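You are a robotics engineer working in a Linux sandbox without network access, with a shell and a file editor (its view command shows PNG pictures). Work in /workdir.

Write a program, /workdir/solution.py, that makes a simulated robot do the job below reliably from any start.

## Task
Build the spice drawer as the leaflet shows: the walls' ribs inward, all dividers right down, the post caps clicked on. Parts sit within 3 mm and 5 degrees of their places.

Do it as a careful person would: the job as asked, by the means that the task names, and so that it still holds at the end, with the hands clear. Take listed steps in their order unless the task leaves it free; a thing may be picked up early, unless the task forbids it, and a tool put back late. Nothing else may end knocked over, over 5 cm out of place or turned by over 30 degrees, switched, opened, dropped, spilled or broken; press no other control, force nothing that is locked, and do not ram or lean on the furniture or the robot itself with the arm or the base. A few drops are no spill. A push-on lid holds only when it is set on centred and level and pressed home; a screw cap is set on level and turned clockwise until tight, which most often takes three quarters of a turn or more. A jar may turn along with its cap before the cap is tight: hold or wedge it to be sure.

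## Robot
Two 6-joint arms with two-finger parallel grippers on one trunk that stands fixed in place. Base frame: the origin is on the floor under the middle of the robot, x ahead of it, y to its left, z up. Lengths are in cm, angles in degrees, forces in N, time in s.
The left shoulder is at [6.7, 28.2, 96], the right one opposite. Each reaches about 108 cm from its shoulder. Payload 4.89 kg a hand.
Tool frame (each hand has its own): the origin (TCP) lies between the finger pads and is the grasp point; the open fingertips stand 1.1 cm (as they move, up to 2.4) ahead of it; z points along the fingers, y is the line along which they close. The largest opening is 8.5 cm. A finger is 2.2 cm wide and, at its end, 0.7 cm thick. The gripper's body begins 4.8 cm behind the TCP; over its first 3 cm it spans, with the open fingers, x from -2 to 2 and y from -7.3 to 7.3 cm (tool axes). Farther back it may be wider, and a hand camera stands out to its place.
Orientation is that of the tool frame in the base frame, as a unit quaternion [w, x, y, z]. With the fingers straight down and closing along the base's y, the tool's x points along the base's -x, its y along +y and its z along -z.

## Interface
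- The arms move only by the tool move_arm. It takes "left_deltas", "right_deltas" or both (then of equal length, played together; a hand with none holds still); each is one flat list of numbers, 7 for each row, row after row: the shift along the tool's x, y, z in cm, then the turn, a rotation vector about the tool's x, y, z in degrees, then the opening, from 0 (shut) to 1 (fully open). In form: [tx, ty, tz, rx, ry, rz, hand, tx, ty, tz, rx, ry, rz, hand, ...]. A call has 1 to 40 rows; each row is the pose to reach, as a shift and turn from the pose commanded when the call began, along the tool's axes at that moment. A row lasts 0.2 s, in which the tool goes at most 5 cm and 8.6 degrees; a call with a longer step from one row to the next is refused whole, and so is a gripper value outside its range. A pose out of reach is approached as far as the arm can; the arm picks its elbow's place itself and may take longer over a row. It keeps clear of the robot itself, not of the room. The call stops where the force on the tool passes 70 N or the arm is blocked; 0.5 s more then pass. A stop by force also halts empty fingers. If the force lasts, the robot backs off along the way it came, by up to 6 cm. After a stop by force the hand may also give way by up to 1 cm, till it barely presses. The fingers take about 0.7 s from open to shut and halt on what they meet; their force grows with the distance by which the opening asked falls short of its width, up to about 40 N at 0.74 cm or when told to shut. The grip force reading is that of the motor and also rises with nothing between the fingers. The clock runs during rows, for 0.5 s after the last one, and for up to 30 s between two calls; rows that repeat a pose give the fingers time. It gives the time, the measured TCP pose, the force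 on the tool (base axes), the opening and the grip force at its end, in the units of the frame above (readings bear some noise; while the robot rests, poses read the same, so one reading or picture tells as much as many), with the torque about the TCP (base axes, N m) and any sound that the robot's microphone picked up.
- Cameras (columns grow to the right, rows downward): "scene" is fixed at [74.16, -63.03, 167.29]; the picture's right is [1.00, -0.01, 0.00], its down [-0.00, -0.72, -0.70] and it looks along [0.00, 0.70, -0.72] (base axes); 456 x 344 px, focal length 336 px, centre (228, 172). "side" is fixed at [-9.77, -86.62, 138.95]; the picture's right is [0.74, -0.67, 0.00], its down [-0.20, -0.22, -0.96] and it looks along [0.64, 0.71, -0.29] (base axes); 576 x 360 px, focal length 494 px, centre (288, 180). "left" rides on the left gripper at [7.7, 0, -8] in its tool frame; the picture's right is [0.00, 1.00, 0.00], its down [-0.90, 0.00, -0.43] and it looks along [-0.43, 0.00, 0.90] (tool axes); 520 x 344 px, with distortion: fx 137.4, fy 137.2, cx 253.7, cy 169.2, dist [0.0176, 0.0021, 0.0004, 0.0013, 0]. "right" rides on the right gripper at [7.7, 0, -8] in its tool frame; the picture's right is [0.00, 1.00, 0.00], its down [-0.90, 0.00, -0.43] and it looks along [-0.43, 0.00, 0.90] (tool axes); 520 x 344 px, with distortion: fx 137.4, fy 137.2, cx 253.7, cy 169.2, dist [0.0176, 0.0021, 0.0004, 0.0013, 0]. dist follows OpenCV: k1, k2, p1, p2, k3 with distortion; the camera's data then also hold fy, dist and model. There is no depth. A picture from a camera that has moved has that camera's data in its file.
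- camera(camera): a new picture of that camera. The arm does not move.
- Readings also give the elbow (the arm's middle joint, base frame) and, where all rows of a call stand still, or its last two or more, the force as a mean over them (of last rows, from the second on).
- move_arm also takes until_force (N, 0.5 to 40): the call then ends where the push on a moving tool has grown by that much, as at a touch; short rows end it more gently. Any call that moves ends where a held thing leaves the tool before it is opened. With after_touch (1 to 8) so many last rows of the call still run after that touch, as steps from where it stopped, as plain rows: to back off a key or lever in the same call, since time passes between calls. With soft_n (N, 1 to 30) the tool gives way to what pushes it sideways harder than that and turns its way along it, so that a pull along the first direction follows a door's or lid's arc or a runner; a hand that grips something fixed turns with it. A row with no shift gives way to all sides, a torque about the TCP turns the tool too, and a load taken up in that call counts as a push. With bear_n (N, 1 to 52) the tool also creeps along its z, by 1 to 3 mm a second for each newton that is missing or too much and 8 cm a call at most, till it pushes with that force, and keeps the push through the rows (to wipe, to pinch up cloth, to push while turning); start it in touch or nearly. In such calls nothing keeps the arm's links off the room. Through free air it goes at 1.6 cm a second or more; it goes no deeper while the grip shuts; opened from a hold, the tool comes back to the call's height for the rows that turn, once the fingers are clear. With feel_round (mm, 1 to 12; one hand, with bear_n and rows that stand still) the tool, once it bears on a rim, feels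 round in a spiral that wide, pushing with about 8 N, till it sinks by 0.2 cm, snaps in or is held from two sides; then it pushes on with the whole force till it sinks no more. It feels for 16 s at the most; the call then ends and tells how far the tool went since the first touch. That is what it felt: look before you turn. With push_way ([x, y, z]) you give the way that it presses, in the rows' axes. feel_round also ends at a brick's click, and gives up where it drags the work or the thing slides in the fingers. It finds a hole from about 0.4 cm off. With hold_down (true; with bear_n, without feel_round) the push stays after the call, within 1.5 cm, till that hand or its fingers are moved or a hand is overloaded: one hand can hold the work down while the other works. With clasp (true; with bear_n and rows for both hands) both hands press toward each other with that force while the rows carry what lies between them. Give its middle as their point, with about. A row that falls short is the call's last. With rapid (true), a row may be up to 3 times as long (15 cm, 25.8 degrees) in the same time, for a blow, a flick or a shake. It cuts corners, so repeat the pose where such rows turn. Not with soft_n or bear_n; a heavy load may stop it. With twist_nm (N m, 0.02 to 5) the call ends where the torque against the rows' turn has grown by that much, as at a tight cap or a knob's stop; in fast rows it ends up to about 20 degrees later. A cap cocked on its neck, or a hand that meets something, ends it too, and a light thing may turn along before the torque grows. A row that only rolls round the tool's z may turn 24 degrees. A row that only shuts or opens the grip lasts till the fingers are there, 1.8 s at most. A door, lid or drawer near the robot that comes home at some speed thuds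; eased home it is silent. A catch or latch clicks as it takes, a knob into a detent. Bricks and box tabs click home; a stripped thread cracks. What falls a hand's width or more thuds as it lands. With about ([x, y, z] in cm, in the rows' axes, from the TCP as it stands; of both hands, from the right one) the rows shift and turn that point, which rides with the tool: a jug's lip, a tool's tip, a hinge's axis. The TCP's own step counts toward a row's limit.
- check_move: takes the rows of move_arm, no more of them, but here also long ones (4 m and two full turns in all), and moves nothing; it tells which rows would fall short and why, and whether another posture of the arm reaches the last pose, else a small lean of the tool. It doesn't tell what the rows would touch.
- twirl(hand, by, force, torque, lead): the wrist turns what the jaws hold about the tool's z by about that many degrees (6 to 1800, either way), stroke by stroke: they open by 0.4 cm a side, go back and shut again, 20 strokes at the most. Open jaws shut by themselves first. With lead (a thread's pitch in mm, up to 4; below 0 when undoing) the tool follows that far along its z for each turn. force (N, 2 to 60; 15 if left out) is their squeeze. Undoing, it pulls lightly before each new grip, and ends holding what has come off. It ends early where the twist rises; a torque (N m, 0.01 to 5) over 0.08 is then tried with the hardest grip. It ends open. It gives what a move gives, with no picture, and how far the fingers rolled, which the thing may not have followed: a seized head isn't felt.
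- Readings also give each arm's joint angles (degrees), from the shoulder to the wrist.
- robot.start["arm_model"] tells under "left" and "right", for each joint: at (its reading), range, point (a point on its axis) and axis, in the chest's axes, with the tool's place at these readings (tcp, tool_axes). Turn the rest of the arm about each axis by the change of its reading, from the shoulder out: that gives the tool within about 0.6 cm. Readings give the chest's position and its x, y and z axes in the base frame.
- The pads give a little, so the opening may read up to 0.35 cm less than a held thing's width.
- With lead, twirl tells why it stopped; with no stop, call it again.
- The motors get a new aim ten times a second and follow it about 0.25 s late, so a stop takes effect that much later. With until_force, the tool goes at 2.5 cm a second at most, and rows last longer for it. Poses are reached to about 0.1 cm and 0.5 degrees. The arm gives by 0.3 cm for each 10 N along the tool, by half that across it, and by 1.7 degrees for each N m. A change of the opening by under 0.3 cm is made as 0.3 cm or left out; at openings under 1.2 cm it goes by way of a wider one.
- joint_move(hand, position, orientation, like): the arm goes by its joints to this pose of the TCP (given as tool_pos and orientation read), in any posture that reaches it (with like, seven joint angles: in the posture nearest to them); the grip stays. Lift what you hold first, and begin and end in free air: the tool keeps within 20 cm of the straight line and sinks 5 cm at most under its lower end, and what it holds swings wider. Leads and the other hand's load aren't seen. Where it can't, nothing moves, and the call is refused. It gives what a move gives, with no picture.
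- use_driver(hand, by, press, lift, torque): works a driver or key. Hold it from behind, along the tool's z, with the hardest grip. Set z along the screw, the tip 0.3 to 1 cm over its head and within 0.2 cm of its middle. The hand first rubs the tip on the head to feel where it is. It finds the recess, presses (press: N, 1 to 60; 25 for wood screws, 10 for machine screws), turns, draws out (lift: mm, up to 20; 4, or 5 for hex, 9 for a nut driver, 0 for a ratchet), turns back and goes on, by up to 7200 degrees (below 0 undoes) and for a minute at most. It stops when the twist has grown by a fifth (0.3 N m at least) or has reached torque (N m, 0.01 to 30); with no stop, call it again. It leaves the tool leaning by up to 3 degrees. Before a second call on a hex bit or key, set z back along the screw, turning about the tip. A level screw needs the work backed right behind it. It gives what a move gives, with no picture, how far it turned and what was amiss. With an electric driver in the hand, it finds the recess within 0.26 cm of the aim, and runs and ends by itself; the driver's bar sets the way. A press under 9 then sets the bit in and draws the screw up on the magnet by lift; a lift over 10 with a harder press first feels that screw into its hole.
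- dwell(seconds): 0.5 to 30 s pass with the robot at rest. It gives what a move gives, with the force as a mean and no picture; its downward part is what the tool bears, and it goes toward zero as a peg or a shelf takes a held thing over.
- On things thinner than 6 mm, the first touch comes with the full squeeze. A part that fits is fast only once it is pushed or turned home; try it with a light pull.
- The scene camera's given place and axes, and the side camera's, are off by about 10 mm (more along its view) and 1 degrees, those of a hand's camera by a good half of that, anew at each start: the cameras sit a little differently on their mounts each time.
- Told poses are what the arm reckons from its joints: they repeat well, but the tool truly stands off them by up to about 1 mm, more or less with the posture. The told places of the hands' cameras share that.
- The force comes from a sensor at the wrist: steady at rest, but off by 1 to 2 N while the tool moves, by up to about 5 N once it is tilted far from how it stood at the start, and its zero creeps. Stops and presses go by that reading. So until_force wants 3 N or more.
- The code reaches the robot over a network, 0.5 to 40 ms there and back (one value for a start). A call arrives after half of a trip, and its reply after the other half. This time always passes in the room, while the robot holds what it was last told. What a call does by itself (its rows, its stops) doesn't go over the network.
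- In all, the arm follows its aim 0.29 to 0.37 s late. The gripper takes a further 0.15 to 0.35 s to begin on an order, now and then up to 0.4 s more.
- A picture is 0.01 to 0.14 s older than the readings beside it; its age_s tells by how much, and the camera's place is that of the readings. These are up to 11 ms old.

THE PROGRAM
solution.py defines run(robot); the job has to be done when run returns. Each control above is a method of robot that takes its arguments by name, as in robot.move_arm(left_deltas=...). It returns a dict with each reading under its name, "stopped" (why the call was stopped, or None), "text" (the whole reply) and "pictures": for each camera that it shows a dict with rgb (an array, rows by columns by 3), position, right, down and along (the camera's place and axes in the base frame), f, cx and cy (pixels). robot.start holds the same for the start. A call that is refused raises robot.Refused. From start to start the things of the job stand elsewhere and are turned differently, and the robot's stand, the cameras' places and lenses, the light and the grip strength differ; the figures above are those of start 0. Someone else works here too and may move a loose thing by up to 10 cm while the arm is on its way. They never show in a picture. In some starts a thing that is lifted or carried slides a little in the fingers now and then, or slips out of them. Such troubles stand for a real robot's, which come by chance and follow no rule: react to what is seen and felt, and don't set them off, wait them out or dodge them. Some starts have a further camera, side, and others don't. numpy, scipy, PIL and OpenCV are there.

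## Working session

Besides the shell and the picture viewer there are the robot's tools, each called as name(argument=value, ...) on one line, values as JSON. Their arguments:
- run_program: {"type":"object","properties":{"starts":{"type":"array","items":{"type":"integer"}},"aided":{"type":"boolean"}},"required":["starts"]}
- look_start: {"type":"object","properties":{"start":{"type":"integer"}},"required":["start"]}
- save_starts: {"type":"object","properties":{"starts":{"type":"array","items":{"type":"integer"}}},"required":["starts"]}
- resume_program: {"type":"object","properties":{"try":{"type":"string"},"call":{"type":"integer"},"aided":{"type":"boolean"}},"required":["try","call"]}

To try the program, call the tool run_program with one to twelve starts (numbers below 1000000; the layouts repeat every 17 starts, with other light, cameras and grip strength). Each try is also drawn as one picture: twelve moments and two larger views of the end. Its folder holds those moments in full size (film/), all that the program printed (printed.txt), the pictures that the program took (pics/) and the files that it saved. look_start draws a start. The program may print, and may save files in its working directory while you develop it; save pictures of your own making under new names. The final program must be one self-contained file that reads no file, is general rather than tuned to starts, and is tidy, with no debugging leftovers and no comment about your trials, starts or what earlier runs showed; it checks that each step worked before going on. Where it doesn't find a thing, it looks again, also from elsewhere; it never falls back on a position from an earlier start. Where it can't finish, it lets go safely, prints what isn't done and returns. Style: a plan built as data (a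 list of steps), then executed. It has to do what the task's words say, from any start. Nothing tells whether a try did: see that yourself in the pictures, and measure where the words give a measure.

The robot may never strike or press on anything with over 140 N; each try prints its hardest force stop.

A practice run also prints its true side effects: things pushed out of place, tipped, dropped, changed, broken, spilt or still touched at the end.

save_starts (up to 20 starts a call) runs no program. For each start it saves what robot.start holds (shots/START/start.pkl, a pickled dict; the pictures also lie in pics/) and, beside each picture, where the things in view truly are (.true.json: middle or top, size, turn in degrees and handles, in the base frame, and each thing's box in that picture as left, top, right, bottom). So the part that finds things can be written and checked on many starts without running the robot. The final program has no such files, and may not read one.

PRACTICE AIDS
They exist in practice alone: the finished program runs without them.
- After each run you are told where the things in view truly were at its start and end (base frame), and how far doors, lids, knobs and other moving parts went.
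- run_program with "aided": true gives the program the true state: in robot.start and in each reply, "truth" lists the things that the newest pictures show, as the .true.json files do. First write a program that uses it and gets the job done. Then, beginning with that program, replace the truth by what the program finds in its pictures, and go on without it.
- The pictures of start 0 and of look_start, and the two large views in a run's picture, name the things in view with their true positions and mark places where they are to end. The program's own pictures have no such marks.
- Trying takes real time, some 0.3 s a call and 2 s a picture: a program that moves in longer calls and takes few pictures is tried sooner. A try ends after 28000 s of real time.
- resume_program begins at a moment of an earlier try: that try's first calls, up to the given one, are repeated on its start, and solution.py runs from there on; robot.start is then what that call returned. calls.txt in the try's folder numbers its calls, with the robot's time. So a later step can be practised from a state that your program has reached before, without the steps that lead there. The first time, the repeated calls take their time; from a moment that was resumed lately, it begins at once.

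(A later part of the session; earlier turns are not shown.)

```bash
cd /workdir; cat src/60_looking.py src/65_grasping.py
```

```text
# ----------------------------------------------------------------------------------- looking
# How far a pose may be off, along and about the thing's own axes.

FLAT_DOUBT = (0.4, 0.4, 0.02, 0.02, 0.02, 1)
HELD_DOUBT = (0.4, 0.1, 0.4, 0.7, 3, 0.7)
HOME_DOUBT = (0.2, 0.1, 0.4, 1, 1.5, 1)
MOUNT_DOUBT = (0.7,) * 6
SWAY_DOUBT = (0.08, 0.08, 0.05, 0.08, 0.08, 0.08)
SEEN = 0.3
BARS = (0.46, 0.44, 0.44, 0.4, 0.36, 0.33, SEEN)
BASE_ATTITUDES = shift(z=WORKTOP + 1.6) @ turn(z=np.arange(-30, 31, 5))

# Tool places of the survey on either side of the base: x, y, turn and forward tilt.
STATIONS = [(-8, 10, 0, 0), (-8, 26, 0, 0), (-8, 42, 0, 0), (2, 41, 0, 5), (2, 27, 0, 5),
            (8, 32, 0, 25), (4, 7, 0, 25), (-7, 7, 70, 0), (-7, 18, 150, 0), (-9, 35, 150, 0)]


def stands(part):
    """Whether a part stands straight on the worktop, on the base or in a rack."""
    return abs(part.pose[2, 2]) > 0.98 and lowest(part.boxes) < WORKTOP + 1.9


def loose_doubt(part):
    if part.kind is POST:
        return 0.5, 0.5, 0.5, 6, 6, 10
    if part.kind is CAP:
        return (0.5, 0.5, 0.002, 0.01, 0.01, 0.01) if stands(part) else (0.5, 0.5, 0.5, 8, 8, 0.01)
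    return (0.8, 0.4, 0.15, 4, 0.5, 1) if stands(part) else (0.8, 0.5, 0.5, 5, 2, 2)


def slides(kind):
    """Shifts of a part along itself, at which many of its edges would still fit."""
    return shift(x=1.46 * np.r_[-4:0, 1:5] if kind.plate else [-0.6, 0.6])


def attitudes(kind, fallen):
    """The ways a part may stand or lie, in families that are sought one by one."""
    def resting(levels, yaws, tips):
        poses = chain(turn(z=yaws), tips, shift(z=-kind.height / 2))
        poses = shift(z=WORKTOP - lowest(poses[:, None] @ kind.solids)) @ poses
        return chain(shift(z=levels), poses)

    if kind is CAP and not fallen:
        return [resting([0, 1.6], 0, np.eye(4))]
    if kind is CAP:
        return [resting([2.5, 8.9], 0, np.eye(4)),
                resting([0, 1.6], np.arange(0, 180, 15), turn(y=90)),
                resting([0, 1.6], np.arange(0, 360, 20), turn(y=[35, 60]))]
    if kind is POST and fallen:
        return [resting([2.5, 5.6, 7.6], np.arange(0, 180, 9), turn(y=90)),
                resting([0, 1.6, 4.5], np.arange(0, 360, 12), turn(y=[45, 60, 75]))]
    if kind is POST:
        rolls = turn(z=[0, 22, 45, 67])
        return [resting([0, 0.4, 1.6], np.arange(0, 90, 15), np.eye(4)),
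                resting([0], np.arange(0, 360, 12), chain(turn(y=28), rolls)),
                resting([0, 0.7], np.arange(0, 360, 10), turn(y=[70, 80])),
                resting([0, 0.8, 1.6], np.arange(0, 180, 9), turn(y=90))]
    if not fallen:
        return [resting([0.6], np.arange(-2.1, 2.2, 0.7), np.eye(4))]
    return [resting([0, 1.6], np.arange(0, 180, 2), np.eye(4)),
            resting([0, 1.6], np.arange(0, 180, 2), turn(x=90))]


def nearest(views, part, count=8):
    """The views that see the part's middle from closest by."""
    views = [view for view in views if view.shows(part.middle[None], 0 * UP, view.arms)[0]] or views
    return sorted(views, key=lambda view: length(spot(view.pose) - part.middle))[:count]


class Scene(Cell):
    """Finds the parts and keeps track of them."""

    def __init__(self, robot):
        super().__init__(robot)
        self.built, self.sought = [], None

    def shoot(self, arm):
        picture = self.robot.camera(camera=arm.name)["pictures"][arm.name]
        arm.view = View(picture, arm, np.concatenate([one.boxes() for one in self.arms]))
        return arm.view

    def tour(self, arm, poses):
        """Takes a picture from each of the tool poses that the arm can get to."""
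        views = []
        for pose in poses:
            if self.room(arm, pose[None], alone=True)[0] > 1:
                self.travel(arm, pose)
                views.append(self.shoot(arm))
        return views

    def survey(self, stray=0):
        views = []
        for arm in self.arms:
            x, y, yaw, tilt = (STATIONS + stray * self.random.uniform(
                (-4, -4, -25, 0), (2, 4, 25, 15), (len(STATIONS), 4))).T
            stations = shift(x, y * arm.side, 15) @ turn(z=-yaw * arm.side) @ turn(y=-tilt) @ DOWN
            arm.grip(WIDEST)
            views += self.tour(arm, self.layout @ stations)
            self.park(arm)
        return views

    def find_base(self):
        for y in (36, 22):
            views = [view for arm in self.arms for view in
                     self.tour(arm, [shift(54, y * arm.side, WORKTOP + 26) @ turn(y=-25) @ DOWN])]
            field = EdgeField(views, (40, -60), (120, 60), pitch=0.5, blur=2.5)
            poses = field.candidates(BASE, BASE_ATTITUDES, count=5, spacing=3)
            marks = []
            for pose in poses:
                base = Thing(BASE, pose)
                for view in views:
                    view.mount = Thing(None, np.eye(4))
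                refine({base: (2, 2, 0.01, 0.01, 0.01, 3), **{v.mount: MOUNT_DOUBT for v in views}},
                       views, NOTHING, (6, 4, 3, 2, 1.5))
                marks.append((quality(base, views, NOTHING), base))
            mark, base = max(marks, key=lambda pair: pair[0])
            if mark > 0.42:
                return base
        raise Trouble("the base is not to be seen")

    def calibrate(self, views):
        """Finds how each camera sits on its hand, and brings both arms' readings to agree."""
        seen = []
        for arm in self.arms:
            own = [view for view in views if view.mount is arm.mount]
            fits = []
            for reaches in ((16, 12, 10, 8, 6, 4), (10, 8, 6, 6, 4, 4), (6, 5, 4)):
                base, arm.mount.pose = Thing(BASE, self.base.pose), np.eye(4)
                refine({base: (2, 2, 0.04, 0.01, 0.01, 3), arm.mount: MOUNT_DOUBT}, own, NOTHING,
                       (*reaches, 3, 2, 1.5, 1.5))
                fits.append((quality(base, own, NOTHING), base.pose, arm.mount.pose))
            mark, pose, arm.mount.pose = max(fits, key=lambda fit: fit[0])
            if mark < 0.45:
                raise Trouble(f"the {arm.name} camera does not show the base well")
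            seen.append(pose)
        self.base.pose = seen[0] @ from_twist(to_twist(between(*seen)) / 2)
        for arm, pose in zip(self.arms, seen):
            change = self.base.pose @ np.linalg.inv(pose)
            arm.bias, arm.aim = change @ arm.bias, change @ arm.aim
            for view in views:
                if view.mount is arm.mount:
                    view.told = change @ view.told

    def get_bearings(self):
        """Finds the base, calibrates the cameras on it and finds all the parts."""
        base = self.find_base()
        self.base, self.layout = base, base.pose
        self.fixed = self.layout @ np.array([box((-22, 25), 200, (-2, 8.5)), *FURNITURE])
        views = self.survey()
        self.calibrate(views)
        self.layout = base.pose
        self.fixed = self.layout @ np.concatenate([FURNITURE, STANDS])
        self.parts = []
        self.take_stock(views)
        if self.missing():
            self.take_stock(self.survey(stray=1))

    def shape(self, without=None):
        """The base with what is built on it."""
        shape = BASE
        for kind, number in self.built:
            if (kind, number) != without:
                shape = shape.joined(kind, HOMES[kind][number])
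        return shape

    def find_frame(self, views):
        """Fits the base to new views, and seeks it farther off if it has been moved."""
        others, middle = self.solids([self.base]), spot(self.base.pose)[:2]
        fits = [Thing(self.base.kind, self.base.pose)]
        marks = [settle(fits[0], FLAT_DOUBT, views, others, 3)]
        if marks[0] < SEEN:
            field = EdgeField(views, middle - 14, middle + 14, pitch=0.5, blur=2.5)
            for pose in field.candidates(self.base.kind, BASE_ATTITUDES, count=4, spacing=2):
                fits.append(Thing(self.base.kind, pose))
                marks.append(settle(fits[-1], np.multiply(FLAT_DOUBT, 2), views, self.fixed, 3))
        if max(marks) < 0.8 * SEEN:
            raise Lost("the base is not to be seen")
        self.base.pose = fits[np.argmax(marks)].pose

    def missing(self):
        kinds = [kind for kind, homes in HOMES.items() for _ in homes]
        for kind in [part.kind for part in self.parts] + [kind for kind, _ in self.built]:
            kinds.remove(kind)
        return kinds

    def take_stock(self, views):
        """Checks the known parts in the views of a survey and seeks the missing ones."""
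        for part in list(self.parts):
            near, others = nearest(views, part), self.solids([part])
            if reconsider(part, loose_doubt(part), near, others, 2, slides(part.kind)) < SEEN:
                self.parts.remove(part)
        middle = spot(self.layout)[:2]
        field = EdgeField(views, middle - (26, 58), middle + (24, 52))
        for kinds in (WALLS + DIVIDERS, [CAP], [POST]):
            self.detect(field, kinds)

    def guesses(self, field, kinds, fallen):
        """Families of likely poses for the missing ones of these kinds, each best first."""
        kinds = [kind for kind in kinds if kind in self.missing()]
        families = [(kind, field.candidates(kind, poses, 400))
                    for kind in kinds for poses in attitudes(kind, fallen)]
        if fallen and kinds and kinds[0].plate:
            lines = field.lines(120)
            points = spot(chain(lines, shift(x=np.linspace(-4, 4, 5))))
            new = lines[inside(points, swollen(self.solids(), 0.3)).reshape(-1, 5).sum(1) < 3]
            families += [(kind, field.plates(kind, new[k:32:2])) for kind in kinds for k in (0, 1)]
        return [(kind, poses[right_colour(kind, poses, field.views)]) for kind, poses in families]

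    def possible(self, kind, poses):
        """At which of the poses there is room for a missing part of this kind."""
        known = np.concatenate([self.layout @ FURNITURE, self.base.boxes,
                                *(part.boxes for part in self.parts)])
        cores = poses[:, None] @ kind.solids[0] @ box(0.85 if kind.plate else 1, 1, 1)
        return ((clearance(cores, known) > min(-0.5, -0.35 * kind.width))
                & (spot(between(self.layout, cores))[:, 0, 0] < 22.3) & (kind in self.missing()))

    def detect(self, field, kinds):
        """Takes on the best fitting guesses for missing parts, one by one. While none fits well
        enough, the search grows wider and the bar lower."""
        families, pool, misses = self.guesses(field, kinds, False), [], 0
        while misses < len(BARS) and any(kind in self.missing() for kind in kinds):
            for k, (kind, poses) in enumerate(families):
                poses = poses[self.possible(kind, poses)]
                families[k] = kind, poses[4:]
                for pose in poses[:4]:
                    pool.append(Thing(kind, pose))
                    settle(pool[-1], loose_doubt(pool[-1]), nearest(field.views, pool[-1], 6),
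                           self.solids(), 1, kind.flips[::2])
            pool = [part for part in pool if self.possible(part.kind, part.pose[None])[0]]
            marks = [novelty(part, nearest(field.views, part), self.solids()) for part in pool]
            bar = BARS[misses] * (0.8 if POST in kinds else 1)
            ranks = [mark * part.kind.length ** 0.5 * (mark > max(bar, SEEN))
                     for mark, part in zip(marks, pool)]
            if any(ranks):
                part = pool.pop(np.argmax(ranks))
                near, others, flips = nearest(field.views, part), self.solids(), part.kind.flips
                if misses > 1:
                    reconsider(part, loose_doubt(part), near, others, 1, slides(part.kind))
                settle(part, loose_doubt(part), near, others, 6, flips[::1 + stands(part)])
                self.parts.append(part)
            else:
                misses += 1
                if misses == 2:
                    families += self.guesses(field, kinds, True)

    def insight(self, view, thing, solids):
        """What a view would tell about a thing's pose, as an information matrix."""
        edges = thing.kind.edges[::len(thing.kind.edges) // 120 + 1]
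        points, directions = placed(edges, thing.pose)
        seen = view.shows(points, directions, solids)
        rates = view.slant(points[seen], directions[seen])[3]
        levers = leverage(thing.pose, points[seen],
                          rates * np.minimum(1, 10 / (length(rates)[:, None] + 1e-9)))
        return levers.T @ levers

    def look(self, arm, things, count, views=(), avoid=()):
        """Takes pictures of the things from places that tell most about the first of them."""
        views, solids = list(views), self.solids()
        known = [np.diag([4.0, 4, 4, 0.1, 0.1, 0.1]) + sum(self.insight(v, thing, solids) for v in views)
                 for thing in things]
        poses = self.vantages(arm, things[0], avoid)
        gains = []
        for pose, boxes in zip(poses, arm.sweep(poses, arm.opening)):
            view = copy.copy(arm.view)
            view.told, view.arms = pose @ CAMERA, np.concatenate([boxes, self.other(arm).boxes()])
            gains.append([self.insight(view, thing, solids) for thing in things])
        count += len(views)
        for _ in range(min(count + 2, len(poses))):
            if len(views) == count:
                break
            worth = np.linalg.slogdet(np.array(known) + gains)[1] @ (1, 0.3)[:len(things)]
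            angles = arm.posture(poses)[0] - arm.posture(arm.aim)[0]
            best = np.argmax(worth - 0.8 * length(angles))
            try:
                self.travel(arm, poses[best], counts=(0, 30))
                views.append(self.shoot(arm))
                known = np.array(known) + gains[best]
            except NoWay:
                pass
            poses, gains = np.delete(poses, best, 0), np.delete(gains, best, 0)
        if not views:
            raise NoWay(f"the {arm.name} camera cannot get a view of a {things[0].kind.name}")
        return views

    def vantages(self, arm, thing, avoid):
        """Free tool poses from which the hand's camera has the thing before it."""
        heading, tilt, yaw, across, above, distance = self.random.uniform(
            (-130, 0, -160, -0.7, -0.6, 0), (130, 60, 160, 0.7, 0.05, 1), (1500, 6)).T
        distance = 12 + 0.15 * thing.kind.length + 25 * distance ** 2
        poses = turn(z=heading) @ turn(y=-tilt) @ turn(z=yaw - heading) @ DOWN
        sight = shift(*(unit(vector(across, above, 1)) * distance[:, None]).T)
        poses = shift(*(thing.middle - spot(poses @ CAMERA @ sight)).T) @ poses
        poses = poses[arm.posture(poses)[1]]
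        poses = poses[self.room(arm, poses, alone=True) > 2]
        if len(avoid):
            poses = poses[clearance(arm.sweep(poses, arm.opening), avoid, 5) > 4.5]
        return poses[:90]
# ---------------------------------------------------------------------------------- grasping

APPROACH = 5.5


def headroom(kind, pose, solids):
    """How far a part has to rise from a pose to be clear of the solids."""
    rises = np.arange(2.5, 10.1, 0.5)
    clear = clearance(shift(z=rises)[:, None] @ pose @ kind.solids, solids) > 0.95
    return rises[np.argmax(clear)]


def awkwardness(arm, tools, opening, solids, rise):
    """For each tool pose, how hard it is to come in along the fingers and to rise from there."""
    ways = [*(tools @ shift(z=-back) for back in np.linspace(0, APPROACH, 4)),
            *(shift(z=up) @ tools for up in np.linspace(rise, 0, 3, endpoint=False))]
    angles, reached = arm.posture(np.array(ways))
    cost = np.where(reached.all(0), 8 * np.maximum(0.65 - angles[..., 2].min(0), 0), np.inf)
    margins = np.r_[[0.5] * 4, [0] * 8, [0.3] * 4][:, None, None]
    for way in ways:
        left = np.isfinite(cost)
        if left.any():
            room = clearance(swollen(arm.sweep(way[left], opening), margins), solids, 0.5)
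            cost[left] += np.where(room > 0.1, 0.2 / np.maximum(room, 0.1) - 0.4, np.inf)
    return cost


def pinches(x, z, tilt, width, push=0):
    """Tool poses that bring the fingertips, shut on a width along y, to points of the xz plane."""
    return shift(x, 0, z) @ turn(y=tilt) @ DOWN @ shift(z=push - fingertip(width))


class Grasps:
    """Tool poses, in a part's axes, that grip it by one width, and what speaks against each."""

    def __init__(self, kind, width, sides, tools, flaws):
        self.kind, self.width, self.opening = kind, width, width + 1
        self.tools = chain(sides, tools)
        self.flaws = np.resize(flaws, len(self.tools))

    def costs(self, arm, pose, solids):
        """For each grasp, its cost with the part at a pose and the best spin of the part."""
        spins = self.kind.spins
        costs = awkwardness(arm, chain(pose, spins, self.tools), self.opening,
                            np.concatenate([solids, pose @ self.kind.solids]),
                            headroom(self.kind, pose, solids)).reshape(len(spins), -1)
        return costs.min(0), spins[costs.argmin(0)]


def building_grasps(kind):
    """The grasps by which a part can be built in."""
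    if kind is POST:
        z, push, tilt = grid((5.8, 4.9, 4, 3, 2, 1.2, 0.4), (1, 0.3, -0.45), range(-120, 121, 15))
        x, flaws = 0, abs(tilt) / 60 + (1 - push) ** 2 + abs(z - 4.5) / 4
    elif kind is CAP:
        tilt, lift = grid(range(-48, 49, 6), (0.3, 0.55))
        x, push = -np.sin(np.radians(tilt)), 0
        z, flaws = lift + 1.1 * abs(x), abs(tilt) / 30 + 6 * (lift - 0.3)
    else:
        x, depth, tilt = grid(np.arange(-3, 4) * 2.91, (2.9, 1.8), range(-48, 49, 8))
        z, push = kind.height - depth, 0
        flaws = abs(tilt) / 30 + (x / 5.8) ** 2 + 2.9 - depth
    return Grasps(kind, kind.width, kind.flips[::2], pinches(x, z, tilt, kind.width, push), flaws)


def rescue_grasps(kind):
    """Further sets of grasps, by which a fallen part is taken up for the other hand."""
    usual = GRASPS[kind]
    upturned = Grasps(kind, kind.width, kind.flips[1], usual.tools, usual.flaws)
    if kind is POST:
        return [usual, upturned]
    if kind is CAP:
        tilt = np.r_[-120:-59:15, 60:121:15]
        by_rim = Grasps(kind, kind.width, np.eye(4), pinches(0, 0.6, tilt, kind.width, 0.4), 1)
        return [usual, upturned, by_rim]
    x, tilt = grid(np.arange(-5, 6) * 2.1, range(-45, 46, 15))
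    flaws = abs(tilt) / 20 + (x / 6) ** 2
    by_brim = Grasps(kind, kind.width, chain(kind.flips[:2], turn(z=[0, 180])),
                     pinches(x, kind.height - 1.2, tilt, kind.width), flaws + 2)
    sides = chain(shift(z=kind.height / 2), turn(x=[90, -90]), turn(z=[0, 180]))
    z = 0.13 - kind.width / 2 + 1.1 * abs(np.sin(np.radians(tilt)))
    by_edges = Grasps(kind, kind.height, sides, pinches(x, z, tilt, kind.height), flaws)
    return [usual, upturned, by_brim, by_edges]


GRASPS = {kind: building_grasps(kind) for kind in HOMES}
RESCUES = {kind: rescue_grasps(kind) for kind in HOMES}
```

```bash
cd /workdir; cat src/70_handling.py
```

```text
# ---------------------------------------------------------------------------------- handling
# A place is a pose in the base's axes.

AWKWARD = 6
PARTED = 11

# How a part may have slid between the fingers, in tool axes.
SLIPS = np.concatenate([shift(z=1) @ turn(y=[-16, -12, -8, -4, 4, 8, 12, 16]) @ shift(z=-1),
                        shift(x=[-1, 1, 0, 0, 0], z=[0, 0, -1, 1, 2])])


class Handler(Scene):
    """Takes parts up and sets them down."""

    def costs(self, part, pose, grasps=None):
        """For each arm and grasp, the cost of taking the part from a pose or setting it there."""
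        grasps, solids = grasps or GRASPS[part.kind], self.solids([part])
        return np.array([grasps.costs(arm, pose, solids)[0] for arm in self.arms])

    def rests(self, part, count=40):
        """Free places on or beside the base where a part can be left for a while."""
        kind = part.kind
        x, y, yaw = grid(np.arange(-15, 7, 3), np.arange(-42, 43, 6), np.arange(0, 360, 45))
        level = np.where((abs(x) < 10) & (abs(y) < 13), 0, -1.6)
        stance = shift(z=1.4) @ turn(y=90) @ shift(z=-3.5) if kind is POST else np.eye(4)
        places = shift(x, y, level) @ turn(z=yaw) @ stance
        places = places[(yaw < 360 / len(kind.spins)) | (kind is POST)]
        boxes = (shift(z=1.2) @ self.base.pose @ places)[:, None] @ kind.solids
        inland = spot(between(self.layout, boxes))[:, 0, 0] > -15.5
        places = places[inland & (clearance(boxes, self.solids([part])) > 1.15)]
        order = np.argsort(length(spot(places)) + self.random.uniform(0, 12, len(places)))
        return places[order[:count]]

    def scheme(self, part, place):
        """The arm, set of grasps and grasp that take a part up for a place, and the rest that
        it needs on the way for a new grip, if any."""
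        grasps = GRASPS[part.kind]
        taking = self.costs(part, part.pose) + grasps.flaws
        setting = self.costs(part, self.base.pose @ place)
        options = [(taking + setting, grasps, None)]
        if options[0][0].min() > AWKWARD and np.isfinite(taking.min()):
            for rest in self.rests(part):
                resting = self.costs(part, self.base.pose @ rest)
                onward = (resting + grasps.flaws + setting).min() + 2
                options.append((taking + resting + onward, grasps, rest))
        if all(np.isinf(costs.min()) for costs, *_ in options):
            onward = np.minimum(setting.min(1, keepdims=True), AWKWARD)[::-1]
            options = [(self.costs(part, part.pose, grasps) + grasps.flaws + onward, grasps, None)
                       for grasps in RESCUES[part.kind]]
        costs, grasps, rest = min(options, key=lambda option: option[0].min())
        if np.isinf(costs.min()):
            raise Lost(f"no hand can take a {part.kind.name} from where it lies")
        arm, grasp = np.unravel_index(costs.argmin(), costs.shape)
        return self.arms[arm], grasps, grasp, rest

    def locate(self, part, views):
        """Fits a loose part to new views of it."""
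        others = self.solids([part])
        mark = settle(part, loose_doubt(part), views, others, 3)
        confirmed, shown = evidence(part, part.kind.outline, views[-1:], others)
        if mark < SEEN or confirmed < 0.2 * shown - 3:
            raise Lost(f"a {part.kind.name} is not where it was")
        part.pose = shift(z=max(WORKTOP - lowest(part.boxes), 0)) @ part.pose

    def inspect(self, arm, part, count=2, avoid=()):
        """Looks closely at a loose part to find its pose and which way up it is."""
        views = self.look(arm, [part], count, avoid=avoid)
        if part.kind is not CAP and not stands(part):
            settle(part, loose_doubt(part), views, self.solids([part]), 2, part.kind.flips)
        self.locate(part, views)
        if part.kind is CAP and upturned(part, views, self.solids([part])):
            part.pose = part.pose @ CAP.flips[1]
        return views

    def clasp(self, arm, tool, width):
        """Moves in along the fingers and shuts them on something of that width."""
        arm.glide(arm.line(tool @ shift(z=-3), 0.4))
        if arm.feel(tool, 6, 0.15) > 0.35:
            raise Lost(f"the {arm.name} hand met something on its way in")
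        opening = arm.opening
        arm.grip(0)
        if not max(width - 0.5, 0.3) < arm.gap < width + 0.3:
            arm.grip(opening)
            raise Lost(f"the {arm.name} hand missed its grip")

    def seize(self, arm, part, grasps, tool, views):
        """Grips a part with the tool at a pose in the part's axes."""
        arm.grip(grasps.opening)
        self.travel(arm, part.pose @ tool @ shift(z=-(PARTED if self.other(arm).held else APPROACH)))
        self.locate(part, [*views, self.shoot(arm)])
        self.clasp(arm, part.pose @ tool, grasps.width)
        arm.held, arm.hold = part, np.linalg.inv(tool)

    def take(self, arm, part, grasps, grasp, views):
        solids = self.solids([part])
        spin = grasps.costs(arm, part.pose, solids)[1][grasp]
        self.seize(arm, part, grasps, spin @ grasps.tools[grasp], views)
        if arm.feel(shift(z=headroom(part.kind, part.pose, solids)) @ arm.aim, 20, 0.2) > 0.5:
            raise Trouble(f"a {part.kind.name} is stuck")

    def meeting(self, giver, place):
        """A tool pose at which the other hand can take the held part over for a place, and that
        hand's pose in the part's axes."""
        part, taker = giver.held, self.other(giver)
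        grasps, giving = GRASPS[part.kind], np.linalg.inv(giver.hold)
        tools, way = chain(part.kind.spins, grasps.tools), shift(z=np.linspace(0, -PARTED, 4))
        setting = grasps.costs(taker, self.base.pose @ place, self.solids([part]))[0]
        room = clearance(tools[:, None] @ chain(way, hand_boxes(grasps.opening)),
                         chain(giving, way, hand_boxes(giver.gap)))
        costs = np.resize(np.minimum(setting, 2 * AWKWARD) + grasps.flaws, len(tools))
        costs += np.where(room > 0.2, 2 / np.maximum(room, 0.2), np.inf)

        middles = self.random.uniform((-13, -10, 12), (-3, 10, 24), (6000, 3))
        turns = Rotation.random(len(middles), 0).as_rotvec(degrees=True)
        poses = self.layout @ from_twist(np.c_[middles, turns]) @ shift(z=-part.kind.height / 2)
        poses = poses[np.isfinite(giver.strain(poses[:, None] @ giving @ way).max(1))]
        for tool in tools[np.argsort(costs)[:min(60, np.isfinite(costs).sum())]]:
            out, into = poses[:, None] @ giving @ way, poses[:, None] @ tool @ way
            strain = (giver.strain(out) + taker.strain(into)).max(1) + 0.05 * poses[:, 2, 3]
            for k in np.argsort(strain)[:min(30, np.isfinite(strain).sum())]:
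                apart = clearance(taker.sweep(into[k], WIDEST)[:, :4],
                                  np.concatenate(giver.sweep(out[k], WIDEST)), 5)
                if min(*self.room(giver, out[k], alone=True), *self.room(taker, into[k], alone=True),
                       *(apart - 2)) > 2:
                    return out[k, 0], tool
        raise NoWay(f"the hands cannot meet to pass a {part.kind.name}")

    def hand_over(self, giver, place):
        """Passes the held part to the other hand, in a grip for the place. Returns that arm."""
        part, taker = giver.held, self.other(giver)
        for _ in range(3):
            pose, tool = self.meeting(giver, place)
            self.park(taker)
            self.travel(giver, pose)
            views = self.inspect(taker, part, 3, giver.boxes())
            before, giver.hold = giver.hold, between(giver.pose, part.pose)
            if length(to_twist(between(before, giver.hold))[3:]) < 15:
                self.seize(taker, part, GRASPS[part.kind], tool, views)
                self.let_go(giver, PARTED)
                self.park(giver)
                return taker
        raise Trouble(f"it is not clear which way up a {part.kind.name} is")

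    def fetch(self, part, place):
        """Takes a part up with a grip that suits the place. Returns the arm."""
        self.sought = part
        for _ in range(4):
            views = self.inspect(self.scheme(part, place)[0], part)
            arm, grasps, grasp, rest = self.scheme(part, place)
            self.take(arm, part, grasps, grasp, views)
            if rest is not None:
                self.leave(arm, rest)
                continue
            if grasps is not GRASPS[part.kind] or np.isinf(self.aim_at(arm, place)[1]):
                arm = self.hand_over(arm, place)
            if np.isfinite(self.aim_at(arm, place)[1]):
                return arm
            self.put_aside(arm)
        raise Trouble(f"no good grip on a {part.kind.name} was found")

    def aim_at(self, arm, place):
        """The place as the held part is best turned for it, that turn's cost and the headroom."""
        part = arm.held
        places, solids = place @ part.kind.spins, self.solids([part])
        rise = headroom(part.kind, self.base.pose @ place, solids)
        costs = awkwardness(arm, self.tool_at(arm, places), GRASPS[part.kind].opening, solids, rise)
        return places[costs.argmin()], costs.min(), rise

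    def tool_at(self, arm, place):
        return self.base.pose @ place @ np.linalg.inv(arm.hold)

    def hover(self, arm, place):
        """Holds the part over a place and measures it against the base with both cameras.
        Returns the place as the part is turned for it, and the height."""
        part = arm.held
        for _ in range(3):
            place, cost, rise = self.aim_at(arm, place)
            if np.isinf(cost):
                raise Trouble(f"the grip on a {part.kind.name} does not suit its place")
            tools = shift(z=[rise, rise / 2, 0]) @ self.tool_at(arm, place)
            way = self.sweep(arm, np.array([*tools, tools[-1] @ shift(z=-APPROACH)]))
            self.travel(arm, tools[0])
            views = self.look(self.other(arm), [part, self.base], 2, [self.shoot(arm)],
                              np.concatenate(way))
            if self.measure(part, HELD_DOUBT, views, between(arm.hold, SLIPS @ arm.hold)) < SEEN / 2:
                raise Lost(f"a {part.kind.name} is not where it was gripped")
            arm.hold = between(arm.pose, part.pose)
            miss = to_twist(between(tools[-1], self.tool_at(arm, place)))
            if length(miss[:3]) < 1 and length(miss[3:]) < 4:
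                return place, rise
        raise Trouble(f"a {part.kind.name} does not hold still in the fingers")

    def measure(self, part, doubt, views, moves):
        """Fits a part and the base together, so that their offset comes out precisely. Returns
        the quality of the part's fit."""
        self.find_frame(views)
        reconsider(part, doubt, views, self.solids([part]), 5, moves)
        doubts = {part: doubt, self.base: FLAT_DOUBT}
        for view in views[1:]:
            view.mount = Thing(None, view.mount.pose)
            doubts[view.mount] = SWAY_DOUBT
        refine(doubts, views, self.solids([part, self.base]), (2, 1.5, 1.5))
        return quality(part, views, self.solids([part]))

    def let_go(self, arm, back=APPROACH):
        arm.held = None
        arm.grip(min(arm.gap + 1, WIDEST))
        arm.feel(arm.aim @ shift(z=-back), 10, 0.3)

    def leave(self, arm, rest):
        """Sets the held part down at a rest."""
        rest = self.hover(arm, rest)[0]
        tool = self.tool_at(arm, rest)
        arm.glide(arm.line(shift(z=1.5) @ tool, 0.3))
        if arm.feel(shift(z=-0.3) @ tool, 4) > 0.8:
            raise Trouble("something is in the way of a part being set down")
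        arm.held.pose = self.base.pose @ rest
        self.let_go(arm)

    def put_aside(self, arm):
        """Gets rid of the held part: at a rest, or else straight down till it touches."""
        rests = self.rests(arm.held)
        costs = np.array([self.aim_at(arm, rest)[1] for rest in rests])
        for rest in rests[np.argsort(costs)[:2]]:
            try:
                return self.leave(arm, rest)
            except Trouble:
                if not arm.held:
                    raise
        arm.feel(shift(z=WORKTOP - lowest(arm.held.boxes)) @ arm.aim, 4, 0.2)
        return self.let_go(arm)

    def free_hands(self):
        for arm in self.arms:
            if arm.held or arm.aim[2, 3] < WORKTOP + 18:
                self.back_out(arm)
        for arm in self.arms:
            if arm.held:
                self.put_aside(arm)
        for arm in sorted(self.arms, key=lambda arm: -arm.aim[2, 3]):
            self.park(arm)
```

```bash
cd /workdir; cat src/75_building.py src/80_plan.py; cat dev/x_log.py
```

```text
# ---------------------------------------------------------------------------------- building

# How far a home may truly lie from where it is seen: along the part, across it, and askew,
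# which is across at its +x end and the opposite way at its -x end.
OFFSETS = np.vstack([(0, 0, 0), np.random.default_rng(0).normal(0, (0.14, 0.08, 0.05), (500, 3))])

# The heights at which the ends of a plate have just passed the tops of the posts, walls and
# ribs, and those at which a caught end would show at the latest.
ENTERED = (6.5, 4.5)
STAGES = (6.5, 5.5, 4.5, 3.5)

# How a part may stand proud of its home.
RAISED = np.concatenate([shift(z=[0.8, 1.6, 2.5]), shift(z=0.8) @ turn(y=[-4, 4])])

# Poses of the shut hand over a point that it presses on, with the lowest edge of its tips there.
TAMPS = chain(turn(z=np.arange(0, 360, 30)),
              [turn(y=tilt) @ shift(x=-np.sign(tilt)) for tilt in range(-45, 46, 15)],
              DOWN @ shift(z=-fingertip(0)))


def chances(end):
    """For each offset tried and each true one, the chance that an end of a part goes in;
    end 0 stands for both."""
    if end == 0:
        return chances(1) * chances(-1)
    along, across, askew = np.moveaxis(OFFSETS[:, None] - OFFSETS, -1, 0)
    return expit((0.12 - end * along) / 0.03) * expit((0.09 - abs(across + end * askew)) / 0.02)


class Builder(Handler):
    """Puts the drawer together."""

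    def __init__(self, robot):
        super().__init__(robot)
        self.due = []

    def assign(self, kind, numbers):
        """The loose part and the home that are easiest to pair, with a view to the others.
        Parts that lie on the base or on top of something go first."""
        parts = [part for part in self.parts if part.kind is kind]
        if not parts:
            raise Lost(f"a {kind.name} is missing")
        taking = np.array([self.costs(part, part.pose) for part in parts]) + GRASPS[kind].flaws
        setting = np.array([self.costs(parts[0], self.base.pose @ HOMES[kind][number])
                            for number in numbers])
        costs = np.minimum((taking[:, None] + setting).min((2, 3)),
                           np.minimum(taking.min((1, 2)), 20)[:, None] + 2 * AWKWARD)
        costs[[self.in_the_way(part) for part in parts]] -= 100
        i, j = min(zip(*linear_sum_assignment(costs)), key=costs.__getitem__)
        return parts[i], numbers[j]

    def in_the_way(self, part):
        below = shift(z=-np.arange(0.6, 10))[:, None] @ part.boxes
        others = [other.boxes for other in (self.base, *self.parts) if other is not part]
        return clearance(below, np.concatenate(others)).min() < -0.3

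    def lower(self, arm, tool, height):
        """Lowers the held part from a height over a tool pose. Returns None once it is down,
        else the height at which it was blocked and the end that caught, if that is felt."""
        arm.glide(arm.line(shift(z=height) @ tool, 0.1))
        free = arm.pitch
        for stage in [stage for stage in STAGES if stage < height and arm.held.kind.plate]:
            left = arm.feel(shift(z=stage) @ tool, 8)
            if arm.reply["stopped"]:
                return stage + left, 0
            if abs(arm.pitch - free) > 0.35:
                return stage + 0.5 if stage in ENTERED else np.inf, np.sign(free - arm.pitch)
        left = arm.feel(shift(z=-0.3) @ tool, 8) - 0.3
        return (left, 0) if left > 0.35 else None

    def insert(self, arm, home):
        """Lowers the held part into its home; where it is blocked, tries the likeliest offsets."""
        kind = arm.held.kind
        for _ in range(3):
            place, rise = self.hover(arm, home)
            height, offset, belief = rise - 0.5, 0, np.ones(len(OFFSETS))
            for _ in range(8):
                along, across, askew = OFFSETS[offset]
                jog = shift(along, across) @ turn(z=np.degrees(2 * askew / max(kind.length, 6)))
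                tool = self.tool_at(arm, place @ jog)
                block = self.lower(arm, tool, height)
                if block is None:
                    return place
                height, end = block[0] + 0.5, block[1]
                if height > rise:
                    break
                arm.feel(shift(z=height) @ tool, 15)
                belief *= 1 - chances(end)[offset]
                offset = np.argmax(chances(0) @ belief)
            arm.feel(shift(z=rise) @ tool, 15)
        raise Trouble(f"a {kind.name} does not go in")

    def tamp(self, part, home):
        """Presses on the top of a part with shut fingers, and checks that it is right down."""
        kind = part.kind
        for x in (-0.25 * kind.length, 0.25 * kind.length) if kind.plate else (0,):
            crown = shift(x, 0, kind.top)
            tools, solids = shift(z=0.6) @ part.pose @ crown @ TAMPS, self.solids()
            costs = np.array([awkwardness(arm, tools, 0, solids, 3) + 6 * (1 + tools[:, 2, 2])
                              for arm in self.arms])
            if np.isinf(costs.min()):
                raise Trouble(f"no hand can press on a {kind.name}")
            arm, best = np.unravel_index(costs.argmin(), costs.shape)
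            arm, level = self.arms[arm], (self.base.pose @ home @ crown @ TAMPS[best])[2, 3]
            arm.grip(0)
            self.travel(arm, shift(z=3) @ tools[best])
            arm.feel(shift(z=level - tools[best][2, 3] - 0.5) @ tools[best], 4)
            height = arm.press(55 if kind is CAP else 20)[2, 3] - level
            arm.glide(arm.line(shift(z=3) @ tools[best], 0.3))
            if not -0.5 < height < 0.25:
                raise Trouble(f"a {kind.name} does not go right down")

    def astray(self, part, place):
        """How far a part's edges are from their place at the most, sideways and upward."""
        points = part.kind.edges[:, :3]
        offsets = carry(part.pose, points) - carry(self.base.pose @ place, points)
        return length(offsets[:, :2]).max(), offsets[:, 2].max()

    def confirm(self, arm, part, place):
        """Looks whether a part that was let go is in its place, and presses it down if need be."""
        other = self.other(arm)
        views = self.look(other, [part, self.base], 1, [self.shoot(arm), self.shoot(other)])
        mark = self.measure(part, HOME_DOUBT, views, RAISED)
        aside, above = self.astray(part, place)
        if mark < SEEN / 2 or aside > 0.8:
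            raise Lost(f"a {part.kind.name} is not in its place")
        if above > 0.25 or part.kind is CAP:
            self.tamp(part, place)

    def install(self, kind, numbers):
        """Builds in a part of this kind at each of these homes."""
        self.due += [(kind, number) for number in numbers if (kind, number) not in self.due]
        self.catch_up()

    def catch_up(self):
        """Fills the homes that are due and empty, the earliest first."""
        while todo := [home for home in self.due if home not in self.built]:
            kind = todo[0][0]
            part, number = self.assign(kind, [n for other, n in todo if other is kind])
            self.clear_home(part, HOMES[kind][number])
            arm = self.fetch(part, HOMES[kind][number])
            clicks = arm.clicks
            place = self.insert(arm, HOMES[kind][number])
            arm.press(35 if kind is CAP else 8)
            self.let_go(arm)
            part.pose, self.sought = self.base.pose @ place, None
            if kind is not CAP or arm.clicks == clicks:
                self.confirm(arm, part, place)
            self.parts.remove(part)
            self.built.append((kind, number))
            self.base.kind = self.shape()

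    def clear_home(self, part, home):
        """Moves other loose parts out of the home that this one is to go to."""
        way = shift(z=np.arange(0.5, 9, 2))[:, None] @ self.base.pose @ home @ part.kind.solids
        for other in list(self.parts):
            if other is not part and clearance(way, other.boxes).min() < 0.3:
                rests = self.rests(other)
                costs = [self.costs(other, self.base.pose @ rest).min() for rest in rests]
                self.leave(self.fetch(other, rests[np.argmin(costs)]), rests[np.argmin(costs)])

    def stage_caps(self):
        """Puts the caps that lie behind or before the base onto it."""
        for cap in [part for part in self.parts if part.kind is CAP]:
            x, y, _ = spot(between(self.base.pose, cap.pose))
            if abs(x) > 14 and abs(y) < 21:
                spots = shift(x=-5, y=np.sign(y) * np.array([5, -5, 0]))
                boxes = (shift(z=3) @ self.base.pose @ spots)[:, None] @ swollen(CAP.solids, 1)
                rest = spots[np.argmax(clearance(boxes, self.solids([self.base]), 3))]
                self.leave(self.fetch(cap, rest), rest)

    def slide(self, distance):
        """Moves the frame by its near wall till it is that much nearer than it was laid out."""
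        goal = self.layout @ shift(x=-min(distance, max(self.layout[0, 3] - 71.5, 0)))
        grasps, wall = GRASPS[LONG_WALL], HOMES[LONG_WALL][0]
        costs = np.array([sum(grasps.costs(arm, pose @ wall, self.solids([self.base]))[0]
                              for pose in (self.base.pose, goal)) for arm in self.arms])
        costs += 5 * grasps.flaws
        arm, grasp = np.unravel_index(costs.argmin(), costs.shape)
        arm, handle = self.arms[arm], wall @ grasps.tools[grasp]
        arm.grip(grasps.opening)
        self.travel(arm, self.base.pose @ handle @ shift(z=-APPROACH))
        self.find_frame([self.shoot(arm)])
        self.make_way(arm, (goal @ handle)[None])
        self.clasp(arm, self.base.pose @ handle, LONG_WALL.width)
        arm.feel(goal @ handle, 25, 0.1)
        motion = arm.pose @ np.linalg.inv(self.base.pose @ handle)
        for part in self.parts:
            if inside(spot(shift(z=-1) @ part.pose)[None], self.base.boxes[:1])[0]:
                part.pose = motion @ part.pose
        self.base.pose = self.base.pose @ from_twist(
            to_twist(between(self.base.pose, motion @ self.base.pose)) * (1, 1, 0, 0, 0, 1))
        self.let_go(arm)
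        self.find_frame([self.shoot(arm)])
        if length(spot(self.base.pose) - spot(goal)) > 0.8:
            raise Trouble("the frame did not follow the hand")

    def review(self, views):
        """Checks the built parts in the views of a survey. One that is out of place counts as
        loose again. Returns the homes in which no part is seen."""
        unseen = []
        for kind, number in list(self.built):
            home = HOMES[kind][number]
            part = Thing(kind, self.base.pose @ home)
            self.base.kind = self.shape(without=(kind, number))
            mark = reconsider(part, HOME_DOUBT, nearest(views, part), self.solids(), 2, RAISED)
            aside, above = self.astray(part, home)
            self.note(kind, number, mark, aside, above)
            if mark < 0.6 * SEEN:
                unseen.append((kind, number))
            elif aside > 0.5 or above > 0.35:
                self.parts.append(part)
            else:
                continue
            self.built.remove((kind, number))
        self.base.kind = self.shape()
        return unseen

    def note(self, *a):
        pass

    def look_round(self, stray):
        """Surveys the work place and brings what is known of every part up to date. A part that
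        sits loosely in its home is pressed down."""
        views = self.survey(stray)
        self.find_frame(nearest(views, self.base))
        unseen = self.review(views)
        self.take_stock(views)
        for kind, number in [home for home in self.due if home not in self.built]:
            places = HOMES[kind][number] @ kind.spins
            sitting = [(part, place) for part in self.parts if part.kind is kind for place in places
                       if np.less(self.astray(part, place), (0.5, 1.2)).all()]
            if sitting:
                self.tamp(*sitting[0])
                self.parts.remove(sitting[0][0])
            if sitting or ((kind, number) in unseen and kind in self.missing()):
                self.built.append((kind, number))
                self.base.kind = self.shape()

    def check(self):
        """Looks the whole drawer over and mends what is amiss."""
        for stray in (0, 1, 1):
            self.free_hands()
            self.look_round(stray)
            if len(self.built) == len(self.due):
                return
            self.catch_up()
        raise Trouble("the parts do not stay in their places")

    def recover(self, stray):
        """Frees the hands and looks round afresh."""
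        if self.sought in self.parts and not any(arm.held for arm in self.arms):
            self.parts.remove(self.sought)
        self.free_hands()
        if self.parts or self.built:
            self.look_round(stray)

    def attempt(self, action, *details, tries=10):
        """Carries out a step of the plan; after trouble, recovers and goes on with it."""
        for number in range(tries):
            try:
                if number:
                    self.recover(stray=number > 1)
                return action(self, *details)
            except Trouble:
                if number == tries - 1:
                    raise
# -------------------------------------------------------------------------------------- plan

PLAN = [
    ("find the base and the parts", Builder.get_bearings),
    ("fetch the caps from behind the base", Builder.stage_caps),
    ("set in the four posts", Builder.install, POST, [0, 1, 2, 3]),
    ("slide in the near long wall", Builder.install, LONG_WALL, [0]),
    ("draw the frame within reach", Builder.slide, 10),
    ("slide in the far long wall", Builder.install, LONG_WALL, [1]),
    ("slide in the short walls", Builder.install, SHORT_WALL, [0, 1]),
    ("push the frame back", Builder.slide, 3.5),
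    ("click on the four caps", Builder.install, CAP, [0, 1, 2, 3]),
    ("slide in the long dividers", Builder.install, LONG_DIVIDER, [0, 1, 2]),
    ("slide in the cross dividers", Builder.install, CROSS_DIVIDER, [0, 1, 2, 3]),
    ("look the drawer over", Builder.check),
]


def run(robot):
    builder = Builder(robot)
    for number, (_, action, *details) in enumerate(PLAN):
        try:
            builder.attempt(action, *details)
        except Trouble as trouble:
            print(f"Stopped, as {trouble}. Not done:", "; ".join(step[0] for step in PLAN[number:]))
            break
    try:
        builder.free_hands()
    except Trouble as trouble:
        print(f"The hands are not clear, as {trouble}.")
import sys, time, pickle, functools, traceback
np.set_printoptions(precision=2, suppress=True, linewidth=200)
_T0 = time.time(); _S = {'clock': 0, 'n': 0, 'depth': 0, 'pics': 0, 'truth': None, 'B': None}
_LOG = open('log.txt', 'w')
def _log(*a):
    print(f"[{_S['clock']:6.1f} c{_S['n']}]" + ' ' * _S['depth'], *a, flush=True, file=_LOG)
    if a[0] in ('!!', 'STOP', 'END real') and _S.setdefault('said', 0) < 0 or a[0] == 'END real': _S['said'] += 1; print(f"c{_S['n']}", *[str(x)[:110] for x in a])
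def _move(r, k): return r.move_arm(**k)
class _Spy:
    def __init__(s, r): s.r, s.start, s.Refused = r, r.start, r.Refused
    def move_arm(s, **k):
        _S['n'] += 1; o = _move(s.r, k); _S['clock'] = o['clock']
        h = [l for l in o['text'].split('\n') if 'heard' in l]
        if h: _log('SOUND', h)
        if o['stopped'] and 'as much as was asked' not in o['stopped']: _log('STOP', o['stopped'], [o[a + '_tool_pos'] for a in ('left', 'right') if a + '_deltas' in k])
        return o
    def camera(s, **k):
        _S['n'] += 1; o = s.r.camera(**k); _S['pics'] += 1; _S['truth'] = o.get('truth'); return o
def _f(x):
    if isinstance(x, Arm): return x.name
    if isinstance(x, Thing): return f"{x.kind.name}@{spot(x.pose)}"
    if isinstance(x, Kind): return x.name
    if isinstance(x, np.ndarray) and x.shape == (4, 4): return str(spot(x))
    if isinstance(x, (list, tuple)): return '[' + ','.join(map(_f, x)) + ']' if len(x) < 5 else f'<{len(x)}>'
    if isinstance(x, View): return 'v'
    if isinstance(x, float): return f'{x:.2f}'
    return str(x)
def _wrap(cls, name, after=None):
    fn = getattr(cls, name)
    @functools.wraps(fn)
    def w(self, *a, **k):
        _log(name, *map(_f, a)); _S['depth'] += 1
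        try:
            o = fn(self, *a, **k)
            if after: after(self, o, *a)
            return o
        except Trouble as e:
            if not getattr(e, 'said', 0): e.said = 1; _log('!!', type(e).__name__, e)
            raise
        finally: _S['depth'] -= 1
    setattr(cls, name, w)
def _tilt(T): return f"{np.degrees(np.arccos(-T[2,2])):.0f}"
def _after_scheme(s, o, part, place):
    G = o[1]; T = G.tools[o[2]] @ shift(z=fingertip(G.width))
    _log('->', o[0].name, 'set', RESCUES[part.kind].index(G), f'x{T[0,3]:.1f} z{T[2,3]:.1f} t{np.degrees(np.arctan2(-T[0,2],-T[2,2])):.0f}', 'rest', _f(o[3]))
_measure = Handler.measure
def _vd(views): return [dict(told=v.told, mount=v.mount.pose, arms=v.arms, lens=v.lens, image=v.image.clip(0, 255).round().astype(np.uint8), filled=v.filled.astype(np.uint8), faint=v.faint) for v in views]
def _meas(s, part, doubt, views, *a):
    p0, b0 = part.pose, s.base.pose
    dump = dict(views=_vd(views),
                kind=part.kind.name, pose=p0, base=b0, built=[(k.name, n) for k, n in s.built], others=s.solids([part, s.base]), doubt=doubt, truth=_S['truth'])
    try: return _measure(s, part, doubt, views, *a)
    finally:
        dump.update(pose1=part.pose, base1=s.base.pose); pickle.dump(dump, open(f"m{_S['n']:04d}.pkl", 'wb'))
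        _log('measure', len(views), 'part', to_twist(between(p0, part.pose)), 'base', to_twist(between(b0, s.base.pose))[[0, 1, 5]],
             f'q {quality(part, views, s.solids([part])):.2f} {quality(s.base, views, s.solids([s.base])):.2f}', 'rel', to_twist(between(s.base.pose, part.pose))[:3])
Handler.measure = _meas
_locate = Handler.locate
def _loc(s, part, views):
    p0 = part.pose
    try: _locate(s, part, views)
    finally: _log('locate', to_twist(between(p0, part.pose)), f'q {quality(part, views, s.solids([part])):.2f}', np.array(evidence(part, part.kind.outline, views[-1:], s.solids([part]))))
Handler.locate = _loc
_grip = Arm.grip
def _gr(s, o):
    _grip(s, o)
    if o == 0: _log('gap', s.gap, s.reply[s.name + '_finger_force'], 'F', s.reply[s.name + '_wrist_force'])
Arm.grip = _gr
_press = Arm.press
def _pr(s, f):
    z = s.pose[2, 3]; o = _press(s, f); _log('press', f, f'sank {z - o[2, 3]:.2f}'); return o
Arm.press = _pr
_feel = Arm.feel
def _fe(s, goal, force, pace=0.1):
    o = _feel(s, goal, force, pace)
    if 'pitch' in _S and s.held: _S['pitch'].append(s.pitch)
    if s.reply['stopped'] or o > 0.45: _log(f'feel {force} left {o:.2f}', 'F', s.reply[s.name + '_wrist_force'], 'T', s.reply[s.name + '_ft_torque'], 'miss', spot(s.pose) - spot(goal))
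    return o
Arm.feel = _fe
for _n in 'get_bearings stage_caps install slide take leave hover insert let_go free_hands put_aside review hand_over recover tamp'.split():
    if hasattr(Builder, _n): _wrap([c for c in Builder.__mro__ if _n in c.__dict__][0], _n)
_wrap(Handler, 'scheme', _after_scheme)
_wrap(Handler, 'meeting', lambda s, o, *a: _log('meet at', spot(o[0]), o[0][:3, 2], 'tool', spot(o[1]), o[1][:3, 2]))
_wrap(Handler, 'inspect', lambda s, o, arm, part, *a: _log('inspected', to_twist(between(s.layout, part.pose)).round(1), 'up', part.pose[2, :3]))
_lower = Builder.lower
def _lo(s, arm, tool, height):
    _S['pitch'] = []; o = _lower(s, arm, tool, height); _log('lower', f'{height:.1f}', 'pitch', np.array(_S.pop('pitch')), '->', o and np.array(o)); return o
Builder.lower = _lo
Builder.note = lambda s, kind, n, *a: _log('built', kind.name.replace(' ', '_'), n, np.array(a))
_stock = Scene.take_stock
def _st(s, views):
    dump = dict(views=_vd(views), parts=[(p.kind.name, p.pose) for p in s.parts], base=s.base.pose, layout=s.layout, built=[(k.name, n) for k, n in s.built], truth=_S['truth'],
                sought=s.sought and (s.sought.kind.name, s.sought.pose))
    try: _stock(s, views)
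    finally:
        dump.update(parts1=[(p.kind.name, p.pose) for p in s.parts], base1=s.base.pose, missing=[k.name for k in s.missing()])
        pickle.dump(dump, open(f"s{_S['n']:04d}.pkl", 'wb'))
Scene.take_stock = _st
_astray = Builder.astray
def _as(s, *a):
    o = _astray(s, *a)
    if sys._getframe(1).f_code.co_name == 'confirm': _log('astray', np.array(o))
    return o
Builder.astray = _as
_wrap(Scene, 'take_stock', lambda s, o, *a: _log('stock', [k.name for k in s.missing()], [(p.kind.name, to_twist(between(s.layout, p.pose)).round(1).tolist()) for p in s.parts[::-1]]))
PLAN = [(w, getattr(Builder, a.__name__), *d) for w, a, *d in PLAN]
_run = run
def run(robot):
    try: _run(_Spy(robot))
    finally: _log('END real', round(time.time() - _T0), 'pics', _S['pics'])
```

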